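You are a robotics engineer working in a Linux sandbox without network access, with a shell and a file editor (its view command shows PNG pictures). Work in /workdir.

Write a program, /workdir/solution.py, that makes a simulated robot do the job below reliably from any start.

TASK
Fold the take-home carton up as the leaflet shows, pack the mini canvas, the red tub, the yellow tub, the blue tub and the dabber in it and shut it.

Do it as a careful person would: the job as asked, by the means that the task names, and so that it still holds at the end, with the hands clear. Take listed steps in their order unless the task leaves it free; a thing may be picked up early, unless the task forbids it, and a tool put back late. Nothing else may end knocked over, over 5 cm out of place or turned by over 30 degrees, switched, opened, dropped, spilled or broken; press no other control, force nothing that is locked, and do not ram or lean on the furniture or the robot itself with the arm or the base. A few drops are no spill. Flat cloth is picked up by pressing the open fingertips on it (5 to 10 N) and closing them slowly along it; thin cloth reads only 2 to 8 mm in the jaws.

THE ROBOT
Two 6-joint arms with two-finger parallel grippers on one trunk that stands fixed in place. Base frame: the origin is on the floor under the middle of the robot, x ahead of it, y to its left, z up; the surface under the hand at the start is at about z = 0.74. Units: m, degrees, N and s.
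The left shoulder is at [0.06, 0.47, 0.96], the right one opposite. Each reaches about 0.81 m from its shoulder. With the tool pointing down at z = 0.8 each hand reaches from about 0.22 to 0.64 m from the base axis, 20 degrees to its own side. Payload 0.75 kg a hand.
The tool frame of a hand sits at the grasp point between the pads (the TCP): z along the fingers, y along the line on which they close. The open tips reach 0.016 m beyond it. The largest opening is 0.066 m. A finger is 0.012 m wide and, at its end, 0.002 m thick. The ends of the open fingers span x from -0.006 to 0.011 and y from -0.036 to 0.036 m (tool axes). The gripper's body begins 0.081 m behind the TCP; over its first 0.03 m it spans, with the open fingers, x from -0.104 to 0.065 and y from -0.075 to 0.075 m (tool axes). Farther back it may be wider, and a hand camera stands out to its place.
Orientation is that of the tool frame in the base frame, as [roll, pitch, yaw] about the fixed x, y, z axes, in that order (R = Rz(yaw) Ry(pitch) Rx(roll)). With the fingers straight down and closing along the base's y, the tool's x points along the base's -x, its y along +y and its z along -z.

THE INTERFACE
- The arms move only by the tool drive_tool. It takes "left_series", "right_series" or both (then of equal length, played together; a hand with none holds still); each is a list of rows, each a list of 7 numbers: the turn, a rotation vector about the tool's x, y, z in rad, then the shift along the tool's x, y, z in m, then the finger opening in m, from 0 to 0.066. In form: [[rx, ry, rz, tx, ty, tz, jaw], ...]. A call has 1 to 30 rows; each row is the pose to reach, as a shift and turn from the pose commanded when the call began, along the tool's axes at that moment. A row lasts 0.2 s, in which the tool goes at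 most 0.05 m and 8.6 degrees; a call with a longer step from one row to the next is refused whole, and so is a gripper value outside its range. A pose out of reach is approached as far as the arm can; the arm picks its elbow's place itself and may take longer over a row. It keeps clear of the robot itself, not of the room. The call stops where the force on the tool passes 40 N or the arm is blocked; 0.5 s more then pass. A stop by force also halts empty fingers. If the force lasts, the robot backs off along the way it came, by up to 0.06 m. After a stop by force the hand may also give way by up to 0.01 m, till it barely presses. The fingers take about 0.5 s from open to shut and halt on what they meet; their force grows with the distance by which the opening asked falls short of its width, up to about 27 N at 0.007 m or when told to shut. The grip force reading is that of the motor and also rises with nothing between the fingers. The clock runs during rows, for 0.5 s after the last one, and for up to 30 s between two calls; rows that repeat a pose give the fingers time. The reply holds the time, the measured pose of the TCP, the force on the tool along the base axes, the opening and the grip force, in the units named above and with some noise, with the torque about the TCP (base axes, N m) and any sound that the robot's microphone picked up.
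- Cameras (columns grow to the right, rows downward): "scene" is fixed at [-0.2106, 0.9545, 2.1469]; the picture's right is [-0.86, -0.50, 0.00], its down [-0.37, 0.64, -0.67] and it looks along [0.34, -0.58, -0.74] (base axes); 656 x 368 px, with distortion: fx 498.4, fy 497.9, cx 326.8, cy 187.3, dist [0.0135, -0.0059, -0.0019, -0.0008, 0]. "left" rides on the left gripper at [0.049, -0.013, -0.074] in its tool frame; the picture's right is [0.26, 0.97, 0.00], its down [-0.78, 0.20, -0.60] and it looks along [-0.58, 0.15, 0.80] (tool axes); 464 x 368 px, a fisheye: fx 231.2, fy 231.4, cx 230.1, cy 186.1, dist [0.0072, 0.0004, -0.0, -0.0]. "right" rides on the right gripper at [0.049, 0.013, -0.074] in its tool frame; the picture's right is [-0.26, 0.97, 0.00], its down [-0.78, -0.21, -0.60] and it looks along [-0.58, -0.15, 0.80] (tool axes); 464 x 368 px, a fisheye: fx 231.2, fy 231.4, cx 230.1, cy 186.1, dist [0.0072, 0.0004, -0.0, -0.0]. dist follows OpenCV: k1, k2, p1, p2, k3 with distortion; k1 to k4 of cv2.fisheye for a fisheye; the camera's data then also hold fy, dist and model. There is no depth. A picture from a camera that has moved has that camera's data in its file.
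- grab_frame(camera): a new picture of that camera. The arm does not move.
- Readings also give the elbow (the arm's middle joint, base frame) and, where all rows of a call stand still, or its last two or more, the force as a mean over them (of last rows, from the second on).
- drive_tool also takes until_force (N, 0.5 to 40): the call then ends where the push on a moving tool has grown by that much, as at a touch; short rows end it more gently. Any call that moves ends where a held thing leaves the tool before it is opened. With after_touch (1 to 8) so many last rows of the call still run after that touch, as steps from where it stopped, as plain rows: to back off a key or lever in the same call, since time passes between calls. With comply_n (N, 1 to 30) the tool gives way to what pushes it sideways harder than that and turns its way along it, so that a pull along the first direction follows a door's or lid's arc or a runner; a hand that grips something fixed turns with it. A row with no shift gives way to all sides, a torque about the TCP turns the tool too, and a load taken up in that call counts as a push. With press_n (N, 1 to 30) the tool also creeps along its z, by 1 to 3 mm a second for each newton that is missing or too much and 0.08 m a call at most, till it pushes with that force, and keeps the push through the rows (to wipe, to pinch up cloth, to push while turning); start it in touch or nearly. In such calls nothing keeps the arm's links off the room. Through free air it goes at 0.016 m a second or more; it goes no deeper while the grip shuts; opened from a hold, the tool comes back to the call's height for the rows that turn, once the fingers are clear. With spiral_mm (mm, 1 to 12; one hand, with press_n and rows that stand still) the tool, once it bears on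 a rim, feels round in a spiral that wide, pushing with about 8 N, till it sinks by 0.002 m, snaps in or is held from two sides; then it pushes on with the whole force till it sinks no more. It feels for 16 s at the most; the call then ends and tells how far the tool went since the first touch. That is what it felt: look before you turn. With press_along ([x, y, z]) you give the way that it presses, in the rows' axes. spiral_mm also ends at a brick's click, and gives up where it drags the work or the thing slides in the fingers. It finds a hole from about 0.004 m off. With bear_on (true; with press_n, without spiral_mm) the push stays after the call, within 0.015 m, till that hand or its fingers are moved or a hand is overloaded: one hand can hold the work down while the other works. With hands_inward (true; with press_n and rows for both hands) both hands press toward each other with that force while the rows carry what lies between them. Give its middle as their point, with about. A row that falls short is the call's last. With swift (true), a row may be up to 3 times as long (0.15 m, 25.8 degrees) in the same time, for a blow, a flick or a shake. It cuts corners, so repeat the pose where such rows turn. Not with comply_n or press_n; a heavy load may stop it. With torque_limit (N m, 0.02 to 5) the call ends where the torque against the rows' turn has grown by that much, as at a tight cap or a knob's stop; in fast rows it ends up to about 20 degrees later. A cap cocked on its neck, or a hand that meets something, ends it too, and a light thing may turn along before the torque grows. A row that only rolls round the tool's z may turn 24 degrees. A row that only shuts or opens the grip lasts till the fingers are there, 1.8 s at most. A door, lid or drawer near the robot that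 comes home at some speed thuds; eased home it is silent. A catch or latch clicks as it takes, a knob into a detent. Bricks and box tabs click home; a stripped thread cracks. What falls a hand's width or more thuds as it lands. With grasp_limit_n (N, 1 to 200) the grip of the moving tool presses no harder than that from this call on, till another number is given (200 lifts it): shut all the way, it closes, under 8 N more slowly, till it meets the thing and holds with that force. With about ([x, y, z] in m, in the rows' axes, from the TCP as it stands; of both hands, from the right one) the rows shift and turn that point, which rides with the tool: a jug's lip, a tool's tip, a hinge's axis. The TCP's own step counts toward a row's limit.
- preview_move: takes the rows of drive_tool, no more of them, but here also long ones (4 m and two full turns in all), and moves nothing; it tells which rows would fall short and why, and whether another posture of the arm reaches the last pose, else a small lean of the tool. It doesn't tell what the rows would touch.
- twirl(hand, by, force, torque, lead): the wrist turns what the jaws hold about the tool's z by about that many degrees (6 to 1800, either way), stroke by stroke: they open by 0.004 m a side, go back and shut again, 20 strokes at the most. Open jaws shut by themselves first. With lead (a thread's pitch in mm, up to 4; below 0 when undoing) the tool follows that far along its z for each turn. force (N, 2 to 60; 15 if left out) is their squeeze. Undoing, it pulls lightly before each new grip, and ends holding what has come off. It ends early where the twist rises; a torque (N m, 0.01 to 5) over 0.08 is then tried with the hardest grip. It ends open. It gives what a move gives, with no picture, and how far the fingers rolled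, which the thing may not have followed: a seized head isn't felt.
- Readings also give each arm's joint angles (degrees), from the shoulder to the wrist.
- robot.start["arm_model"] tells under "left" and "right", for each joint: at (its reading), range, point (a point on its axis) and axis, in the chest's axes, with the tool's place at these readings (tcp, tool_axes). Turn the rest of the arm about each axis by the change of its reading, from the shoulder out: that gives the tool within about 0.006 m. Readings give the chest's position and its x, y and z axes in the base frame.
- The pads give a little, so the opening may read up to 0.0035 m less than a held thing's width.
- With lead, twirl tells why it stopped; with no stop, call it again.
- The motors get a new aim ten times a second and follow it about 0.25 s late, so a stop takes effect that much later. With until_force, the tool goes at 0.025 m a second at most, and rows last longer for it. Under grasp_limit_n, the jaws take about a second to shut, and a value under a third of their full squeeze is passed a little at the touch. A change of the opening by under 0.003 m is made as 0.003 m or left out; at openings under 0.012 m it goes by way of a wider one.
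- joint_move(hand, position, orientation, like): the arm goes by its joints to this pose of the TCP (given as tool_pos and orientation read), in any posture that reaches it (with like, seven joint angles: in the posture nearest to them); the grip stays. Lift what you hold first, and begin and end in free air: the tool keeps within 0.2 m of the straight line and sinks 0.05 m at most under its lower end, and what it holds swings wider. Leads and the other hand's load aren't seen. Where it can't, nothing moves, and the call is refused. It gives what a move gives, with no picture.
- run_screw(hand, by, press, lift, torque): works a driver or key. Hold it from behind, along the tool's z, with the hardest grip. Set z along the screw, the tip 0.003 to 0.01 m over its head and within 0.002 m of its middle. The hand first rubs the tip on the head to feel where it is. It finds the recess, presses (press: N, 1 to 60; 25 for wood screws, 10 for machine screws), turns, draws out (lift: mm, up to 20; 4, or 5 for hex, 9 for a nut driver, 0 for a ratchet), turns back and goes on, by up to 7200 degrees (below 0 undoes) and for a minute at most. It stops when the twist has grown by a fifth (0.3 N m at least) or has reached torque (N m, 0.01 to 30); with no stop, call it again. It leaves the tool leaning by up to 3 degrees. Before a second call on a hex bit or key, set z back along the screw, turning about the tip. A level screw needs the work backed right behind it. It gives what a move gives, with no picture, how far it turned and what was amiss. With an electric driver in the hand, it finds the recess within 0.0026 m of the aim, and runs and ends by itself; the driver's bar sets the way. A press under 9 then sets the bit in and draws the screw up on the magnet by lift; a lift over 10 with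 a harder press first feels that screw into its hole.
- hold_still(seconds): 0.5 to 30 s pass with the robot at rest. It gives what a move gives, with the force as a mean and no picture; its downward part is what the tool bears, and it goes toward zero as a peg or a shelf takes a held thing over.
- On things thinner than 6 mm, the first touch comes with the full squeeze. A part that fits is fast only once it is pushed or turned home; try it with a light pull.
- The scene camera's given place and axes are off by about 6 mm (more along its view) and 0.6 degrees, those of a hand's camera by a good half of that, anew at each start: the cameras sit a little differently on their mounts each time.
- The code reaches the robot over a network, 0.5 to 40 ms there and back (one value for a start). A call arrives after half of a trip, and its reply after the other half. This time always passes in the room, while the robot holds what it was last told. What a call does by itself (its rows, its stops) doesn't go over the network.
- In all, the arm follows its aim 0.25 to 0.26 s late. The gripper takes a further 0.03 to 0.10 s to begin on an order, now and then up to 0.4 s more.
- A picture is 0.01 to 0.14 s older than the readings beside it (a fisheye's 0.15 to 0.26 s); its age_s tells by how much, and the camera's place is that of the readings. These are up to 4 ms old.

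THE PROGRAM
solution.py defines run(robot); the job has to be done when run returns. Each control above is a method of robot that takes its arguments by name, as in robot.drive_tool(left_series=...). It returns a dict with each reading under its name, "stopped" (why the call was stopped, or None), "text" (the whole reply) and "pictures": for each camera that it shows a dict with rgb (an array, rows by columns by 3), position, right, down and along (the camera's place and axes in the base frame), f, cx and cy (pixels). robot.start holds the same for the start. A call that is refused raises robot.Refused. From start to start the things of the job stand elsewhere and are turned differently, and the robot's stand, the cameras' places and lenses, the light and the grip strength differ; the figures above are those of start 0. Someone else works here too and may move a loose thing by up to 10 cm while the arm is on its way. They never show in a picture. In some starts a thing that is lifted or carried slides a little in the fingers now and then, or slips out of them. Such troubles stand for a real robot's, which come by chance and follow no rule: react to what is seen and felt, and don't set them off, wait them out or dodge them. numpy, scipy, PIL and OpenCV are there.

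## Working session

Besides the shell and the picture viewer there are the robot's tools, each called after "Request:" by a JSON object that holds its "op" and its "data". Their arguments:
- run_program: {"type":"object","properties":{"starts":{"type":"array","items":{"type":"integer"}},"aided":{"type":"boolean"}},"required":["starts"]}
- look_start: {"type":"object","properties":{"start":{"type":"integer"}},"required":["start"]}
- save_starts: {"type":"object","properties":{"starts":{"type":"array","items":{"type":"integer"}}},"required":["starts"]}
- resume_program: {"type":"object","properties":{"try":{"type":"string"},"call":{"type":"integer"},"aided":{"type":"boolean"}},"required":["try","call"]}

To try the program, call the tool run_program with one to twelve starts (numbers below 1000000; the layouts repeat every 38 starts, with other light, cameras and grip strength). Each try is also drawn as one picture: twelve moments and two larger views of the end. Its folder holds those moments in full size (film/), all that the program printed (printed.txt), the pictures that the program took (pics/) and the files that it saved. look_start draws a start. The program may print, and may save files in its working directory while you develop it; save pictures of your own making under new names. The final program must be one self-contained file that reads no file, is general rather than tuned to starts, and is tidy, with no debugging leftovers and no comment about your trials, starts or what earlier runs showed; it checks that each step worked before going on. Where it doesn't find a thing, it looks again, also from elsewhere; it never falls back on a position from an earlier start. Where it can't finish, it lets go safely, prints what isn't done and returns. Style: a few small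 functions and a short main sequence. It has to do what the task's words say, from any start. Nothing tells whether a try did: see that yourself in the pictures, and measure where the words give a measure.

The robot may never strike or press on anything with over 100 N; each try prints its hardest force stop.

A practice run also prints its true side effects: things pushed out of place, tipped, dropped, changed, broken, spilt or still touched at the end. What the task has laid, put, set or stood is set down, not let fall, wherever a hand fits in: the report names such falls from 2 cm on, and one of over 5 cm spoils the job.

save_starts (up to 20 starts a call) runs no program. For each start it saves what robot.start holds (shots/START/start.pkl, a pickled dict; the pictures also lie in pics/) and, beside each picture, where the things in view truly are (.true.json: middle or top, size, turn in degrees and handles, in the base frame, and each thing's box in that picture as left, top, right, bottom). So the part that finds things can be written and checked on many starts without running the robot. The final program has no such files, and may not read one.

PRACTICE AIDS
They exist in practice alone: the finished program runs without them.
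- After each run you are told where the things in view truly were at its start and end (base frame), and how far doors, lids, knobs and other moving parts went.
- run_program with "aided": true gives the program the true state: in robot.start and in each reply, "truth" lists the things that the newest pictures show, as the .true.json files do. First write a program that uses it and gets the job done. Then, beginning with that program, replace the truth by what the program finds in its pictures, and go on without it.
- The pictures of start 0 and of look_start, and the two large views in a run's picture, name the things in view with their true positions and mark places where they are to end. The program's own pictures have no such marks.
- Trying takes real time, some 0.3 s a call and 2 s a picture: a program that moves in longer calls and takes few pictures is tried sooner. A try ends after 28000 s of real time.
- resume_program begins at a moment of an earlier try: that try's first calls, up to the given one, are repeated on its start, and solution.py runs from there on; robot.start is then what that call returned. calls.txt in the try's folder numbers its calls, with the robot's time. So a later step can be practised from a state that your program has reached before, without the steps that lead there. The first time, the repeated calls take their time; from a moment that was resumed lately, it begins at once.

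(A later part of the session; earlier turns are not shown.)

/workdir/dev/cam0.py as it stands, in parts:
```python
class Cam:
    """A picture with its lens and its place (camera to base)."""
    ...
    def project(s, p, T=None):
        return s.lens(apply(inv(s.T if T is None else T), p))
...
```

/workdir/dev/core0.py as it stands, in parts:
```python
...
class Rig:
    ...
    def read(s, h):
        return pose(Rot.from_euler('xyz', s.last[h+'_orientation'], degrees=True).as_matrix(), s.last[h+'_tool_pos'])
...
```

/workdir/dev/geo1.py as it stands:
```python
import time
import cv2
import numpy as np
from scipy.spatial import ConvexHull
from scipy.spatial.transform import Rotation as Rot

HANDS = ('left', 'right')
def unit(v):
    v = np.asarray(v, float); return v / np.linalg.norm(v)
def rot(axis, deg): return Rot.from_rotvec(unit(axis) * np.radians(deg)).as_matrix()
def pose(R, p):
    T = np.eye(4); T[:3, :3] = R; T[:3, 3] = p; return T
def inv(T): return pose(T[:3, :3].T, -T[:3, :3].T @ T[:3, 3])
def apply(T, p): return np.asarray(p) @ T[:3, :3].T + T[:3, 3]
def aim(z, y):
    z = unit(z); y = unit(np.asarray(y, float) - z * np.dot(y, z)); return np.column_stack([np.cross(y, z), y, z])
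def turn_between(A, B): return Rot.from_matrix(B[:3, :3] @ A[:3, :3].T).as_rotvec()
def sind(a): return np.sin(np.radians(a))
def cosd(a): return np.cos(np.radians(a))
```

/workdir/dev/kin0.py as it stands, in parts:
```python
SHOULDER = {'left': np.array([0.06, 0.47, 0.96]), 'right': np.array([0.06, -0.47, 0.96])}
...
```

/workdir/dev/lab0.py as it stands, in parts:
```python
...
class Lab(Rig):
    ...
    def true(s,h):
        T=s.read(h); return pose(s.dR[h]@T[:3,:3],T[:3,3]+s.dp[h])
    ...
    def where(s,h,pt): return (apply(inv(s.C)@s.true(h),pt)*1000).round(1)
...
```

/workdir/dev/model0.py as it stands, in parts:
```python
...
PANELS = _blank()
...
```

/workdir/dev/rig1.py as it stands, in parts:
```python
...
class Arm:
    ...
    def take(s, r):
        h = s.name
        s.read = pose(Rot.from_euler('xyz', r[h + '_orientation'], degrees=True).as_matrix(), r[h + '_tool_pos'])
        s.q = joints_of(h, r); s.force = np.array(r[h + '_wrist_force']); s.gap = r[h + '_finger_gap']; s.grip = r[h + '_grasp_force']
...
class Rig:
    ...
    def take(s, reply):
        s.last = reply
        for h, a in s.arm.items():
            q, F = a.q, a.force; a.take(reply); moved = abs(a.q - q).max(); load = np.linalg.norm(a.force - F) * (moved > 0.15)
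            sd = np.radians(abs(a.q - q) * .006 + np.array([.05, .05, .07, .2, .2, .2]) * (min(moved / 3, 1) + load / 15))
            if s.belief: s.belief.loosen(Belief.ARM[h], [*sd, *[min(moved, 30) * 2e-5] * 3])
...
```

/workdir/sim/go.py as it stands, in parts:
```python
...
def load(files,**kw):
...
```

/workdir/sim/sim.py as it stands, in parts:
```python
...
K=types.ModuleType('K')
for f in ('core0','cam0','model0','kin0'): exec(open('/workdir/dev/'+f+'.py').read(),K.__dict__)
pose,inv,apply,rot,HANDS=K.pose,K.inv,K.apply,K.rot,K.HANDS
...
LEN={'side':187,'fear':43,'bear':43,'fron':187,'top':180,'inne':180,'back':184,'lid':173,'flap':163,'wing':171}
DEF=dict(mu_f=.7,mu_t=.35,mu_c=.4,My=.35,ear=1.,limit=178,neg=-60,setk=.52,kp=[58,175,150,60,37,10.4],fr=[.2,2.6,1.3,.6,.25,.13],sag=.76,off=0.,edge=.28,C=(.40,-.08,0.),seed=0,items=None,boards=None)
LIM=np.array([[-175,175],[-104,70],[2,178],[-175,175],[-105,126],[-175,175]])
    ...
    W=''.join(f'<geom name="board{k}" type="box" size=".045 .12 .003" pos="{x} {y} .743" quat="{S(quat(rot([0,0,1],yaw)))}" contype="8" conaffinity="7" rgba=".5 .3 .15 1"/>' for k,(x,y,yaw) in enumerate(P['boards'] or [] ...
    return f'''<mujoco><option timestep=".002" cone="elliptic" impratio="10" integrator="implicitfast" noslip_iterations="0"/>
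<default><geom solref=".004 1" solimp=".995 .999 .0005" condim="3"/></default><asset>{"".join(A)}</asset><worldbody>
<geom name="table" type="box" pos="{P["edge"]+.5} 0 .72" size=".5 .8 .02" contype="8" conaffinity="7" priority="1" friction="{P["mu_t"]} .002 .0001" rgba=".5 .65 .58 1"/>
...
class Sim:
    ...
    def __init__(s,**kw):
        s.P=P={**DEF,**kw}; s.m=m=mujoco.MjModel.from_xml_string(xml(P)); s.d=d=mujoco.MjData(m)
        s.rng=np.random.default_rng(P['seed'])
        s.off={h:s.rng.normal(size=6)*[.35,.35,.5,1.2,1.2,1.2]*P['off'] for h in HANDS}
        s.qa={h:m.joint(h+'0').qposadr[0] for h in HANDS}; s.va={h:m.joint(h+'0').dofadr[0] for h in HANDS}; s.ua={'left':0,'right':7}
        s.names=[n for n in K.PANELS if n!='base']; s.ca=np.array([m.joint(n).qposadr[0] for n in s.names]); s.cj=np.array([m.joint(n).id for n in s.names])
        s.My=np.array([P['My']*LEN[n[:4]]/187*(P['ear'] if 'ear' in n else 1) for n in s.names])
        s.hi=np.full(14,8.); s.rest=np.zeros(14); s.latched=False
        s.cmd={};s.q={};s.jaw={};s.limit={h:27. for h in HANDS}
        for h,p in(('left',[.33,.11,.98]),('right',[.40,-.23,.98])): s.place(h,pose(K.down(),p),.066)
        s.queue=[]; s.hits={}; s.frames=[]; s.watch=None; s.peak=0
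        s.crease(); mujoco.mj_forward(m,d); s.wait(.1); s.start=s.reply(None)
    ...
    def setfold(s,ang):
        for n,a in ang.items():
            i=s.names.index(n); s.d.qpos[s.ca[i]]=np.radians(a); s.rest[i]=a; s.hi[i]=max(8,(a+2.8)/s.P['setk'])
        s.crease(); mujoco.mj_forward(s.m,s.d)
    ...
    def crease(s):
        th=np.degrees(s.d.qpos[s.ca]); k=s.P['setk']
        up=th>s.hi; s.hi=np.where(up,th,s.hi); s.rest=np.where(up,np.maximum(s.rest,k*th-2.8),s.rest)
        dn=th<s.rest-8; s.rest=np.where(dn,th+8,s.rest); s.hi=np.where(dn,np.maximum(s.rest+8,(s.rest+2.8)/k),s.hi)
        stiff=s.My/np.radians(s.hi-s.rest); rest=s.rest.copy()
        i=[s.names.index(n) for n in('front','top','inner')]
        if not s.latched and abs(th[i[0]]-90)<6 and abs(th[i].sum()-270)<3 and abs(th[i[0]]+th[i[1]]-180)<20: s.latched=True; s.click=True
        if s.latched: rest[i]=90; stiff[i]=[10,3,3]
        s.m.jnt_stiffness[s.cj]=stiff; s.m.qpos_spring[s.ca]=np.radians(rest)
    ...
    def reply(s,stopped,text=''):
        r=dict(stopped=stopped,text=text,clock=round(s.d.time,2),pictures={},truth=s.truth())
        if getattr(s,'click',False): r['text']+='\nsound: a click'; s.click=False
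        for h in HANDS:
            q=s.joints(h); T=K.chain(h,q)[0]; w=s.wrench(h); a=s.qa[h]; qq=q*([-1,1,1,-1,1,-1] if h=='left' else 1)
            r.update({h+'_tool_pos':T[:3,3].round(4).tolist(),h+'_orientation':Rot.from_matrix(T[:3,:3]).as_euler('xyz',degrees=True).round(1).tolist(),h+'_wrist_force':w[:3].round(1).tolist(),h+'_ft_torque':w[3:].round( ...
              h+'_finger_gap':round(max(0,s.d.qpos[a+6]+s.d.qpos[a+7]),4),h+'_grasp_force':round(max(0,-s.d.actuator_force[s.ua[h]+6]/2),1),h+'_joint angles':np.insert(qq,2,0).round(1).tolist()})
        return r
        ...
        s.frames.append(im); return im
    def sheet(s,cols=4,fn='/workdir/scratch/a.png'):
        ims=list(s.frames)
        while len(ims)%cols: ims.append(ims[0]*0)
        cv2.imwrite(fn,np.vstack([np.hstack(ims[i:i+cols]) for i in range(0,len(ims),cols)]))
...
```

Request:
{"op": "resume_program", "data": {"try": "019_start15", "call": 43, "aided": true}}

```text
start 15: the program ran to its end; ended at 92 s after 51 calls; force stops 3, the hardest at 40 N; side effects: none; picture: runs/020_start15/film.png
truly, at the start (base frame, m): take-home carton middle [0.418, -0.075, 0.741], turned 2.0 degrees; mini canvas middle [0.511, -0.337, 0.754], turned -70.0 degrees; take-home carton inside top [0.418, -0.073, 0.743], turned 2.0 degrees; red tub middle [0.462, 0.522, 0.756], turned 165.0 degrees; yellow tub middle [0.444, 0.453, 0.756], turned -155.0 degrees; blue tub middle [0.426, 0.383, 0.756], turned -115.0 degrees; dabber middle [0.401, -0.372, 0.754], turned 20.0 degrees; take-home carton left side middle [0.303, -0.08, 0.741], turned to 0.0 degrees (shut 90.0, open 0.0); take-home carton left front ear middle [0.308, -0.202, 0.741], turned to -0.0 degrees (shut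 90.0, open 0.0); take-home carton left back ear middle [0.298, 0.04, 0.741], turned to 0.0 degrees (shut 90.0, open 0.0); take-home carton front wall middle [0.423, -0.196, 0.741], turned to -0.0 degrees (shut 90.0, open 0.0); take-home carton back wall middle [0.413, 0.046, 0.741], turned to -0.0 degrees (shut 90.0, open 0.0); take-home carton wall top middle [0.424, -0.223, 0.741], turned to -0.0 degrees (shut 90.0, open 0.0); take-home carton inner wall middle [0.425, -0.25, 0.741], turned to 0.0 degrees (shut 90.0, open 0.0); take-home carton right side middle [0.534, -0.07, 0.741], turned to 0.0 degrees (shut 90.0, open 0.0); take-home carton lid flap middle [0.404, 0.272, 0.741], turned to 0.0 degrees (shut 90.0, open 0.0)
truly, at the end (base frame, m): take-home carton middle [0.47, -0.067, 0.741], turned 6.0 degrees; mini canvas middle [0.511, -0.337, 0.754], turned -70.0 degrees; take-home carton inside top [0.47, -0.065, 0.743], turned 6.0 degrees; red tub middle [0.462, 0.522, 0.756], turned 165.0 degrees; yellow tub middle [0.444, 0.453, 0.756], turned -155.0 degrees; blue tub middle [0.426, 0.383, 0.756], turned -115.0 degrees; dabber middle [0.401, -0.372, 0.754], turned 20.0 degrees; take-home carton left side middle [0.367, -0.079, 0.762], turned to 58.2 degrees (shut 90.0, open 0.0); take-home carton left front ear middle [0.38, -0.2, 0.762], turned to -0.1 degrees (shut 90.0, open 0.0); take-home carton front wall middle [0.484, -0.187, 0.742], turned to 0.3 degrees (shut 90.0, open 0.0); take-home carton left back ear middle [0.353, 0.041, 0.762], turned to 0.1 degrees (shut 90.0, open 0.0); take-home carton wall top middle [0.487, -0.214, 0.742], turned to -0.0 degrees (shut 90.0, open 0.0); take-home carton inner wall middle [0.49, -0.241, 0.742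], turned to -0.0 degrees (shut 90.0, open 0.0); take-home carton back wall middle [0.456, 0.053, 0.741], turned to -0.0 degrees (shut 90.0, open 0.0); take-home carton right side middle [0.585, -0.054, 0.742], turned to 0.0 degrees (shut 90.0, open 0.0); take-home carton right front ear middle [0.599, -0.176, 0.742], turned to 0.1 degrees (shut 90.0, open 0.0)
truly, parts that move: take-home carton left side turns from 90 (shut) to 0 (open) degrees: 0 at the start, 0 to 110.2 on the way, 58.2 at the end; take-home carton left front ear turns from 90 (shut) to 0 (open) degrees: -0 at the start, -0.1 to -0 on the way, -0.1 at the end; take-home carton left back ear turns from 90 (shut) to 0 (open) degrees: 0 at the start, 0 to 0.1 on the way, 0.1 at the end; take-home carton front wall turns from 90 (shut) to 0 (open) degrees: -0 at the start, -0 to 1.1 on the way, 0.3 at the end; take-home carton back wall turns from 90 (shut) to 0 (open) degrees: -0 at the start, -0 to 2.8 on the way, -0 at the end; take-home carton wall top turns from 90 (shut) to 0 (open) degrees: -0 at the start, -0.1 to -0 on the way, -0 at the end; take-home carton inner wall turns from 90 (shut) to 0 (open) degrees: 0 at the start, 0 to 0 on the way, -0 at the end; take-home carton right side turns from 90 (shut) to 0 (open) degrees: 0 at the start, 0 to 0 on the way, 0 at the end
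```

```bash
cd /workdir; cut -c1-190 runs/020*/log.txt
```

```text
plan from 20 d 7 b 14.6 top 68
 see right low 0.94 err [ 1.2 -0.2 -0.4] [ 1.7 -0.1  1.4]
#47 pressed t=42.6 | r [-114 -38  4] e[-1 -3 0] F[-4 -5 25] gap 57.0/0 | sideL=20 | [0.43, -0.072, 0.741] 3.0 0
#48 squeezed t=43.5 | r [-110 -38  4] e[-0 -3 0] F[-7 -9 27] gap 50.5/10 | sideL=21 | [0.429, -0.072, 0.741] 3.0 0
   !! stopped in row 6 (right hand): the force on the tool passed its limit at 40 N (the readings are from after the stop); the commanded pose is now the measured one ['stopped in row 6 (rig
#49 roll t=45.1 | r [-111 -38  8] e[0 0 0] F[3 4 3] gap 54.0/0 | sideL=20 | [0.432, -0.07, 0.741] 3.0 0
#50 roll t=47.0 | r [-108 -39  18] e[-1 -1 -1] F[-12 -11 33] gap 45.6/11 | sideL=48 | [0.435, -0.069, 0.741] 3.0 0
   !! stopped (right hand): the force on the tool passed its limit at 40 N (the readings are from after the stop); the commanded pose is now the measured one ['stopped (right hand): the forc
#51 held t=47.5 | r [-108 -39  18] e[-1 -1 -1] F[-0 -0 0] gap 45.9/12 | sideL=47 | [0.435, -0.069, 0.742] 3.0 0
 see right top 0.86 err [ 2.9 -0.1 -0.8] [1.9 3.9 3.8]
#52 top t=47.5 | r [-108 -38  20] e[-1 -1 -1] F[-0 -0 0] gap 45.9/12 | sideL=47 | [0.435, -0.069, 0.742] 3.0 0
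 see right free 0.93 err [ 1.3 -0.4  0.2] [ 1.8 -0.7  2.2]
#54 free t=50.0 | r [-120 -30  44] e[3 4 34] F[6 5 -5] gap 65.9/0 | sideL=21 | [0.44, -0.068, 0.742] 4.0 0
== mark 54 stroke
plan from 21 d 7 b 16.0 top 69
 see right low 0.94 err [ 1.2 -0.4  0.2] [ 1.9 -1.1  1.8]
#58 pressed t=53.9 | r [-109 -31  9] e[2 2 5] F[-0 -0 4] gap 57.8/0 | sideL=10 | [0.438, -0.07, 0.749] 4.0 5
#59 squeezed t=54.9 | r [-115 -32  4] e[-5 -2 1] F[-5 -2 6] gap 43.5/0 | back=3 sideL=9 | [0.439, -0.071, 0.756] 5.0 9
#60 roll t=56.6 | r [-112 -32  10] e[-3 -1 -1] F[-7 -8 16] gap 39.2/0 | sideL=14 | [0.441, -0.071, 0.742] 5.0 0
#61 roll t=58.4 | r [-105 -27  16] e[0 4 -3] F[-10 -7 19] gap 37.5/0 | sideL=16 | [0.444, -0.07, 0.742] 5.0 0
 see right top 0.94 err [ 2.9 -0.2  0.2] [2.8 1.7 3.9]
#62 top t=58.4 | r [-105 -28  17] e[0 4 -3] F[-10 -7 19] gap 37.5/0 | sideL=16 | [0.444, -0.07, 0.742] 5.0 0
 see right free 0.94 err [ 1.2 -0.4  0.2] [ 2.1 -1.8  2.3]
#64 free t=60.8 | r [-121 -24  31] e[8 4 21] F[6 4 -4] gap 65.9/0 | sideL=16 | [0.456, -0.074, 0.742] 6.0 0
== mark 64 stroke
plan from 17 d 7 b 12.0 top 65
 see right low 0.92 err [ 1.2 -0.3  0. ] [ 1.9 -1.7  1.7]
#68 pressed t=64.5 | r [-113 -37  4] e[1 -0 0] F[-6 -7 21] gap 57.2/0 | sideL=16 | [0.456, -0.073, 0.741] 6.0 0
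#69 squeezed t=65.4 | r [-111 -36  4] e[-0 -0 0] F[-7 -5 24] gap 52.4/12 | sideL=17 | [0.456, -0.073, 0.741] 6.0 0
#70 roll t=67.1 | r [-109 -37  12] e[0 -0 0] F[-10 -10 35] gap 50.8/12 | sideL=38 | [0.456, -0.072, 0.741] 6.0 0
   !! stopped in row 4 (right hand): the force on the tool passed its limit at 40 N (the readings are from after the stop); the commanded pose is now the measured one ['stopped in row 4 (rig
#71 roll t=68.3 | r [-110 -38  17] e[0 0 0] F[6 3 4] gap 57.8/0 | sideL=22 | [0.46, -0.07, 0.741] 5.0 0
 see right top 0.92 err [ 2.2 -0.6  0.1] [2.9 2.5 3.6]
#72 top t=68.3 | r [-109 -37  19] e[0 0 0] F[6 3 4] gap 57.8/0 | sideL=22 | [0.46, -0.07, 0.741] 5.0 0
 see right free 0.94 err [ 1.3 -0.4  0.1] [ 2.  -1.   2.6]
#74 free t=70.4 | r [-121 -39  8] e[1 -4 -2] F[7 4 -4] gap 65.9/0 | sideL=22 | [0.463, -0.07, 0.742] 6.0 0
== mark 74 stroke
plan from 22 d 7 b 16.1 top 70
 see right low 0.92 err [ 1.2 -0.3  0.2] [ 1.8 -1.6  2.3]
#78 pressed t=73.9 | r [-114 -34  4] e[-1 1 1] F[-6 -5 24] gap 55.9/0 | sideL=22 | [0.463, -0.069, 0.741] 6.0 0
#79 squeezed t=74.8 | r [-111 -34  4] e[-1 2 1] F[-4 -5 23] gap 48.3/12 | sideL=22 | [0.463, -0.069, 0.741] 6.0 0
#80 roll t=76.5 | r [-109 -34  11] e[-1 1 0] F[-10 -7 32] gap 45.6/11 | sideL=43 | [0.463, -0.069, 0.741] 6.0 0
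#81 roll t=78.3 | r [-104 -34  19] e[-3 2 -0] F[-17 -13 34] gap 41.0/12 | sideL=68 | [0.463, -0.069, 0.741] 6.0 0
 see right top 0.75 err [ 3.3 -0.1  0.3] [2.3 1.7 4.1]
#82 top t=78.3 | r [-105 -34  20] e[-3 2 -0] F[-17 -13 34] gap 41.0/12 | sideL=68 | [0.463, -0.069, 0.741] 6.0 0
 see right free 0.92 err [ 1.5 -0.2 -0.2] [ 2.  -0.8  2. ]
#84 free t=80.8 | r [-124 -37  10] e[-0 -1 0] F[7 5 -4] gap 65.6/0 | sideL=32 | [0.469, -0.067, 0.742] 6.0 0
== mark 84 stroke
plan from 32 d 19.0 b 24.2 top 94
 see right low 0.92 err [ 1.4 -0.3 -0.2] [ 2.1 -0.6  2.5]
#88 pressed t=84.3 | r [-102 -32  4] e[2 3 1] F[-6 -5 20] gap 64.8/0 | sideL=32 | [0.469, -0.067, 0.741] 6.0 0
#89 squeezed t=85.2 | r [-96 -32  4] e[4 3 1] F[-3 -4 19] gap 52.9/6 | sideL=45 | [0.468, -0.067, 0.741] 6.0 0
#90 roll t=86.9 | r [-90 -33 11] e[6 3 -1] F[-4 -4 24] gap 43.5/1 | sideL=75 | [0.468, -0.067, 0.741] 6.0 0
#91 roll t=89.2 | r [-81 -32 15] e[6 3 -3] F[-6 -3 26] gap 29.4/0 | sideL=110 | [0.468, -0.067, 0.741] 6.0 0
 see right top 0.83 err [ 3.3 -0.  -0.1] [2.5 2.4 4.3]
#92 top t=89.2 | r [-81 -32 15] e[6 3 -3] F[-6 -3 26] gap 29.4/0 | sideL=110 | [0.468, -0.067, 0.741] 6.0 0
 see right free 0.88 err [ 1.7 -0.3 -0.3] [ 1.5 -0.3  1.9]
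#94 free t=91.7 | r [-106 -35  10] e[2 -0 1] F[8 5 -5] gap 65.9/0 | sideL=58 | [0.47, -0.067, 0.741] 6.0 0
== mark 94 stroke
== mark 94 end
```

```bash
cd /workdir; cat > scratch/top.py <<'EOF'
import sys,pickle,json,glob
for f in ('geo1','cam0','model0','kin0'): exec(open('/workdir/dev/'+f+'.py').read())
ims=[]
for s in eval(sys.argv[1]):
    P=pickle.load(open(f'/workdir/shots/{s}/start.pkl','rb'))['pictures']
    k=.003; xs=np.arange(.85,.10,-k); ys=np.arange(.66,-.66,-k); Y_,X_=np.meshgrid(ys,xs); p=np.dstack([X_,Y_,X_*0+.74])
    out=np.zeros((*X_.shape,3),np.uint8); done=np.zeros(X_.shape,bool)
    for n in('scene','right','left'):
        c=Cam(P[n]); uv=c.project(p).astype(np.float32); im=cv2.remap(c.rgb,uv[...,0],uv[...,1],1)
        ok=cv2.erode((im.max(2)>85).astype(np.uint8),np.ones((3,3)))>0
        m=ok&~done|(out.max(2)==0); out[m]=im[m]; done|=ok
    T={}
    for f in glob.glob(f'/workdir/shots/{s}/pics/*.true.json'):
        for t in json.load(open(f))['things']: T[t['name']]=t
    t=T['take-home carton']; C=pose(rot(Z,t['yaw']),t['centre']); px=lambda q:np.c_[(.66-q[:,1])/k,(.85-q[:,0])/k].round().astype(np.int32)
    for n,(_,_,_,o) in PANELS.items(): cv2.polylines(out,[px(apply(C,np.c_[o,o[:,0]*0]))],True,(255,0,0),1)
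    for h in HANDS: cv2.circle(out,tuple(px(SHOULDER[h][None])[0].tolist()),int(.585/k),(0,0,255),1)
    cv2.putText(out,str(s),(5,20),0,.7,(255,255,0),2); ims.append(out)
cols=4
while len(ims)%cols: ims.append(ims[0]*0)
cv2.imwrite('/workdir/scratch/a.png',np.vstack([np.hstack(ims[i:i+cols]) for i in range(0,len(ims),cols)])[...,::-1])
EOF
python3 scratch/top.py "range(20)"
```

```text
(no output)
```

View /workdir/scratch/a.png

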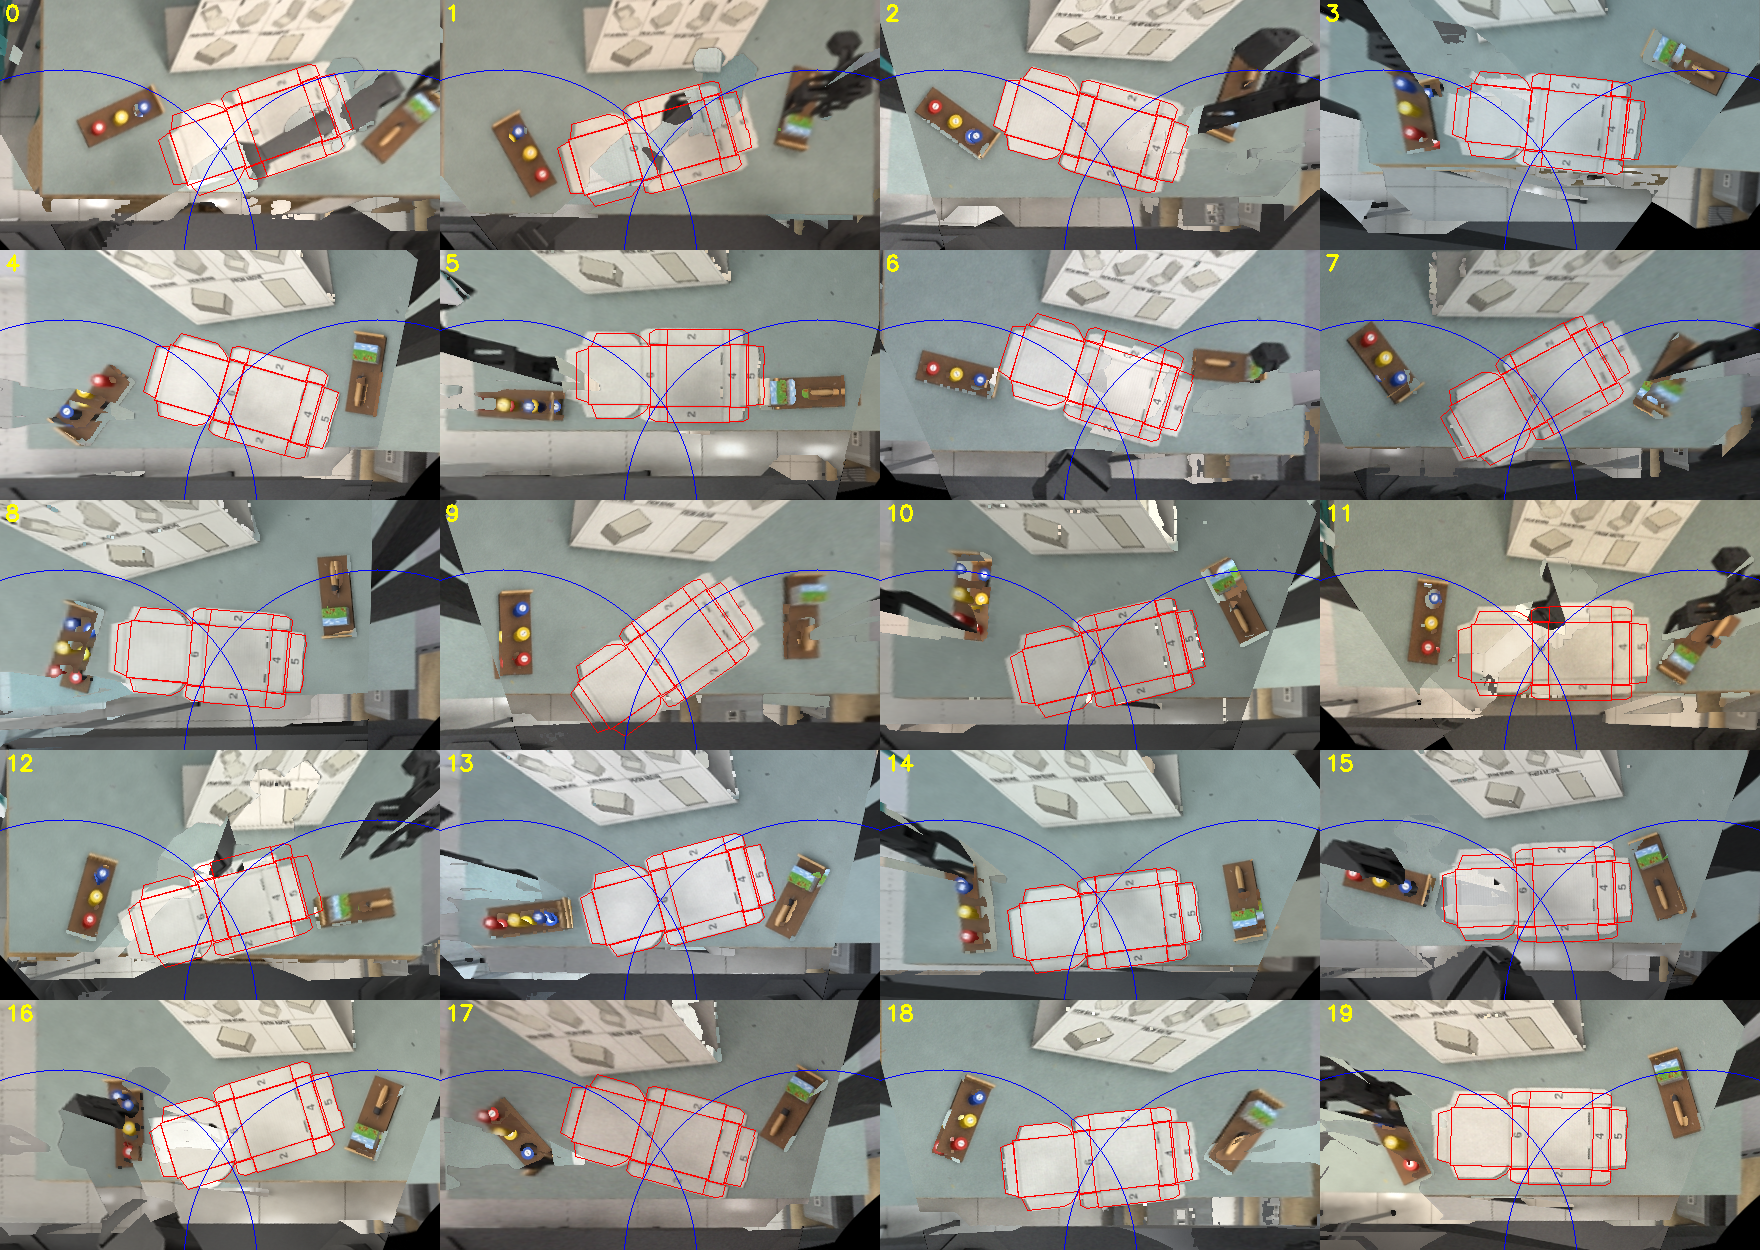

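```bash
cd /workdir; python3 - <<'EOF'
import re
s=open('sim/sim.py').read()
s=s.replace("DEF=dict(mu_f=.7,mu_t=.35,mu_c=.4,My=.35,","DEF=dict(mu_f=1.1,mu_t=.5,mu_c=.4,My=.009,")
s=s.replace("s.hi=np.full(14,8.)","s.hi=np.full(14,14.)").replace("s.hi[i]=max(8,(a+2.8)/s.P['setk'])","s.hi[i]=a/.6+14")
a=s.index("        up=th>s.hi;"); b=s.index("        i=[s.names.index(n) for n in('front','top','inner')]")
s=s[:a]+"""        s.rest=np.maximum(s.rest,np.where(th>s.rest,.6*(th-14),-99)); s.rest=np.minimum(s.rest,th+17)
        stiff=s.My*57.3; rest=s.rest.copy()
"""+s[b:]
s=s.replace('<default><geom solref=".004 1" solimp=".995 .999 .0005" condim="3"/></default>','<default><geom solref=".008 1" solimp=".995 .999 .0005" condim="3"/></default>').replace('noslip_iterations="0"/>','noslip_iterations="0"><flag multiccd="enable"/></option>')
open('sim/sim.py','w').write(s)
g=open('dev/geo1.py').read()
g=g.replace("def rot(axis, deg): return Rot.from_rotvec(unit(axis) * np.radians(deg)).as_matrix()","def rot(axis, deg): return cv2.Rodrigues(unit(axis) * np.radians(deg))[0]")
open('dev/geo1.py','w').write(g)
r=open('dev/rig1.py').read()
r=r.replace("""        s.last = reply
        for h, a in s.arm.items():
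            q, F = a.q, a.force; a.take(reply);""","""        s.last = reply
        for h, a in s.arm.items():
            q, F = a.q, a.force; a.take(reply);""")
open('dev/rig1.py','w').write(r)
EOF
grep -h -i "stopped" runs/020*/pics/*.txt runs/020*/printed.txt 2>/dev/null | head -3; grep -h '!!' runs/0*/log.txt | cut -c1-420 | sort | uniq -c | sort -rn | head -30
```

```text
     28    !! ['stops so far: 2, the hardest at 40 N']
     16    !! ['stops so far: 3, the hardest at 40 N']
      9    !! ["right joints allow a turn about the tool's z of: [120.0, -220.0]"]
      7    !! ["right joints allow a turn about the tool's z of: [130.0, -220.0]"]
      5    !! ["left joints allow a turn about the tool's z of: [130.0, -220.0]"]
      3    !! ['right hand out of reach, approached as far as the arm can: row 1 (row 1: joint 2 at its end (1 is at the shoulder); short by 0.003 m and 4.0 degrees)']
      3    !! ["right joints allow a turn about the tool's z of: [140.0, -210.0]"]
      2    !! ["right joints allow a turn about the tool's z of: [140.0, -200.0]"]
      2    !! ["right joints allow a turn about the tool's z of: [130.0, -30.0]"]
      2    !! ["right joints allow a turn about the tool's z of: [130.0, -210.0]"]
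      2    !! ["right joints allow a turn about the tool's z of: [120.0, -230.0]"]
      2    !! ["left joints allow a turn about the tool's z of: [140.0, -210.0]"]
      1    !! stopped in row 6 (right hand): the force on the tool passed its limit at 40 N (the readings are from after the stop); the commanded pose is now the measured one ['stopped in row 6 (right hand): the force on the tool passed its limit at 40 N (the readings are from after the stop); the commanded pose is now the measured one']
      1    !! stopped in row 4 (right hand): the force on the tool passed its limit at 40 N (the readings are from after the stop); the commanded pose is now the measured one ['stopped in row 4 (right hand): the force on the tool passed its limit at 40 N (the readings are from after the stop); the commanded pose is now the measured one']
      1    !! stopped in row 3 (right hand): the force on the tool passed its limit at 40 N (the readings are from after the stop); the commanded pose is now the measured one ['stopped in row 3 (right hand): the force on the tool passed its limit at 40 N (the readings are from after the stop); the commanded pose is now the measured one']
      1    !! stopped in row 2 (right hand): the force on the tool passed its limit at 44 N (the readings are from after the stop); the commanded pose is now the measured one ['stopped in row 2 (right hand): the force on the tool passed its limit at 44 N (the readings are from after the stop); the commanded pose is now the measured one']
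      1    !! stopped (right hand): the force on the tool passed its limit at 40 N (the readings are from after the stop); the commanded pose is now the measured one ['stopped (right hand): the force on the tool passed its limit at 40 N (the readings are from after the stop); the commanded pose is now the measured one']
      1    !! ['stopped in row 6 (right hand): the held thing left the tool; the commanded pose is now the measured one']
      1    !! ['right hand out of reach, approached as far as the arm can: row 7 (row 7: joint 2 at its end (1 is at the shoulder); short by 0.006 m and 9.0 degrees)']
      1    !! ['right hand out of reach, approached as far as the arm can: row 1 (row 1: joint 2 at its end (1 is at the shoulder); short by 0.003 m and 3.0 degrees)']
      1    !! ['right hand out of reach, approached as far as the arm can: row 1 (row 1: joint 2 at its end (1 is at the shoulder); short by 0.002 m and 4.0 degrees)']
      1    !! ['left hand out of reach, approached as far as the arm can: row 3 (row 3: joint 2 at its end (1 is at the shoulder); short by 0.024 m and 0.0 degrees)', 'stops so far: 3, the hardest at 40 N', 'stopped in row 3 (left hand): the force on the tool passed its limit at 40 N (the readings are from after the stop); the commanded pose is now the measured one']
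      1    !! ['left hand out of reach, approached as far as the arm can: row 3 (row 3: joint 2 at its end (1 is at the shoulder); short by 0.022 m and 0.0 degrees)', 'stops so far: 2, the hardest at 40 N']
      1    !! ['left hand out of reach, approached as far as the arm can: row 3 (row 3: joint 2 at its end (1 is at the shoulder); short by 0.02 m and 0.0 degrees)', 'stops so far: 2, the hardest at 40 N']
      1    !! ['left hand out of reach, approached as far as the arm can: row 2 (row 2: joint 2 at its end (1 is at the shoulder); short by 0.016 m and 2.0 degrees)', 'stops so far: 2, the hardest at 40 N', 'stopped in row 3 (left hand): the force on the tool passed its limit at 40 N (the readings are from after the stop); the commanded pose is now the measured one']
      1    !! ['left hand out of reach, approached as far as the arm can: row 2 (row 2: joint 2 at its end (1 is at the shoulder); short by 0.012 m and 2.0 degrees)', 'stops so far: 2, the hardest at 40 N', 'stopped in row 3 (left hand): the force on the tool passed its limit at 40 N (the readings are from after the stop); the commanded pose is now the measured one']
      1    !! ['left hand out of reach, approached as far as the arm can: row 14 (row 14: joint 2 at its end (1 is at the shoulder); short by 0.026 m and 6.0 degrees)', 'stops so far: 1, the hardest at 40 N', 'stopped in row 14 (left hand): the force on the tool passed its limit at 40 N (the readings are from after the stop); the commanded pose is now the measured one']
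      1    !! ['left hand out of reach, approached as far as the arm can: row 13 (row 13: joint 2 at its end (1 is at the shoulder); short by 0.024 m and 8.0 degrees)', 'stops so far: 1, the hardest at 40 N', 'stopped in row 13 (left hand): the force on the tool passed its limit at 40 N (the readings are from after the stop); the commanded pose is now the measured one']
      1    !! ['left hand out of reach, approached as far as the arm can: row 13 (row 13: joint 2 at its end (1 is at the shoulder); short by 0.024 m and 7.0 degrees)', 'stops so far: 1, the hardest at 40 N', 'stopped in row 13 (left hand): the force on the tool passed its limit at 40 N (the readings are from after the stop); the commanded pose is now the measured one']
      1    !! ['left hand out of reach, approached as far as the arm can: row 1 (row 1: joint 2 at its end (1 is at the shoulder); short by 0.009 m and 1.0 degrees)', 'stops so far: 2, the hardest at 40 N', 'stopped in row 2 (left hand): the force on the tool passed its limit at 40 N (the readings are from after the stop); the commanded pose is now the measured one']
```

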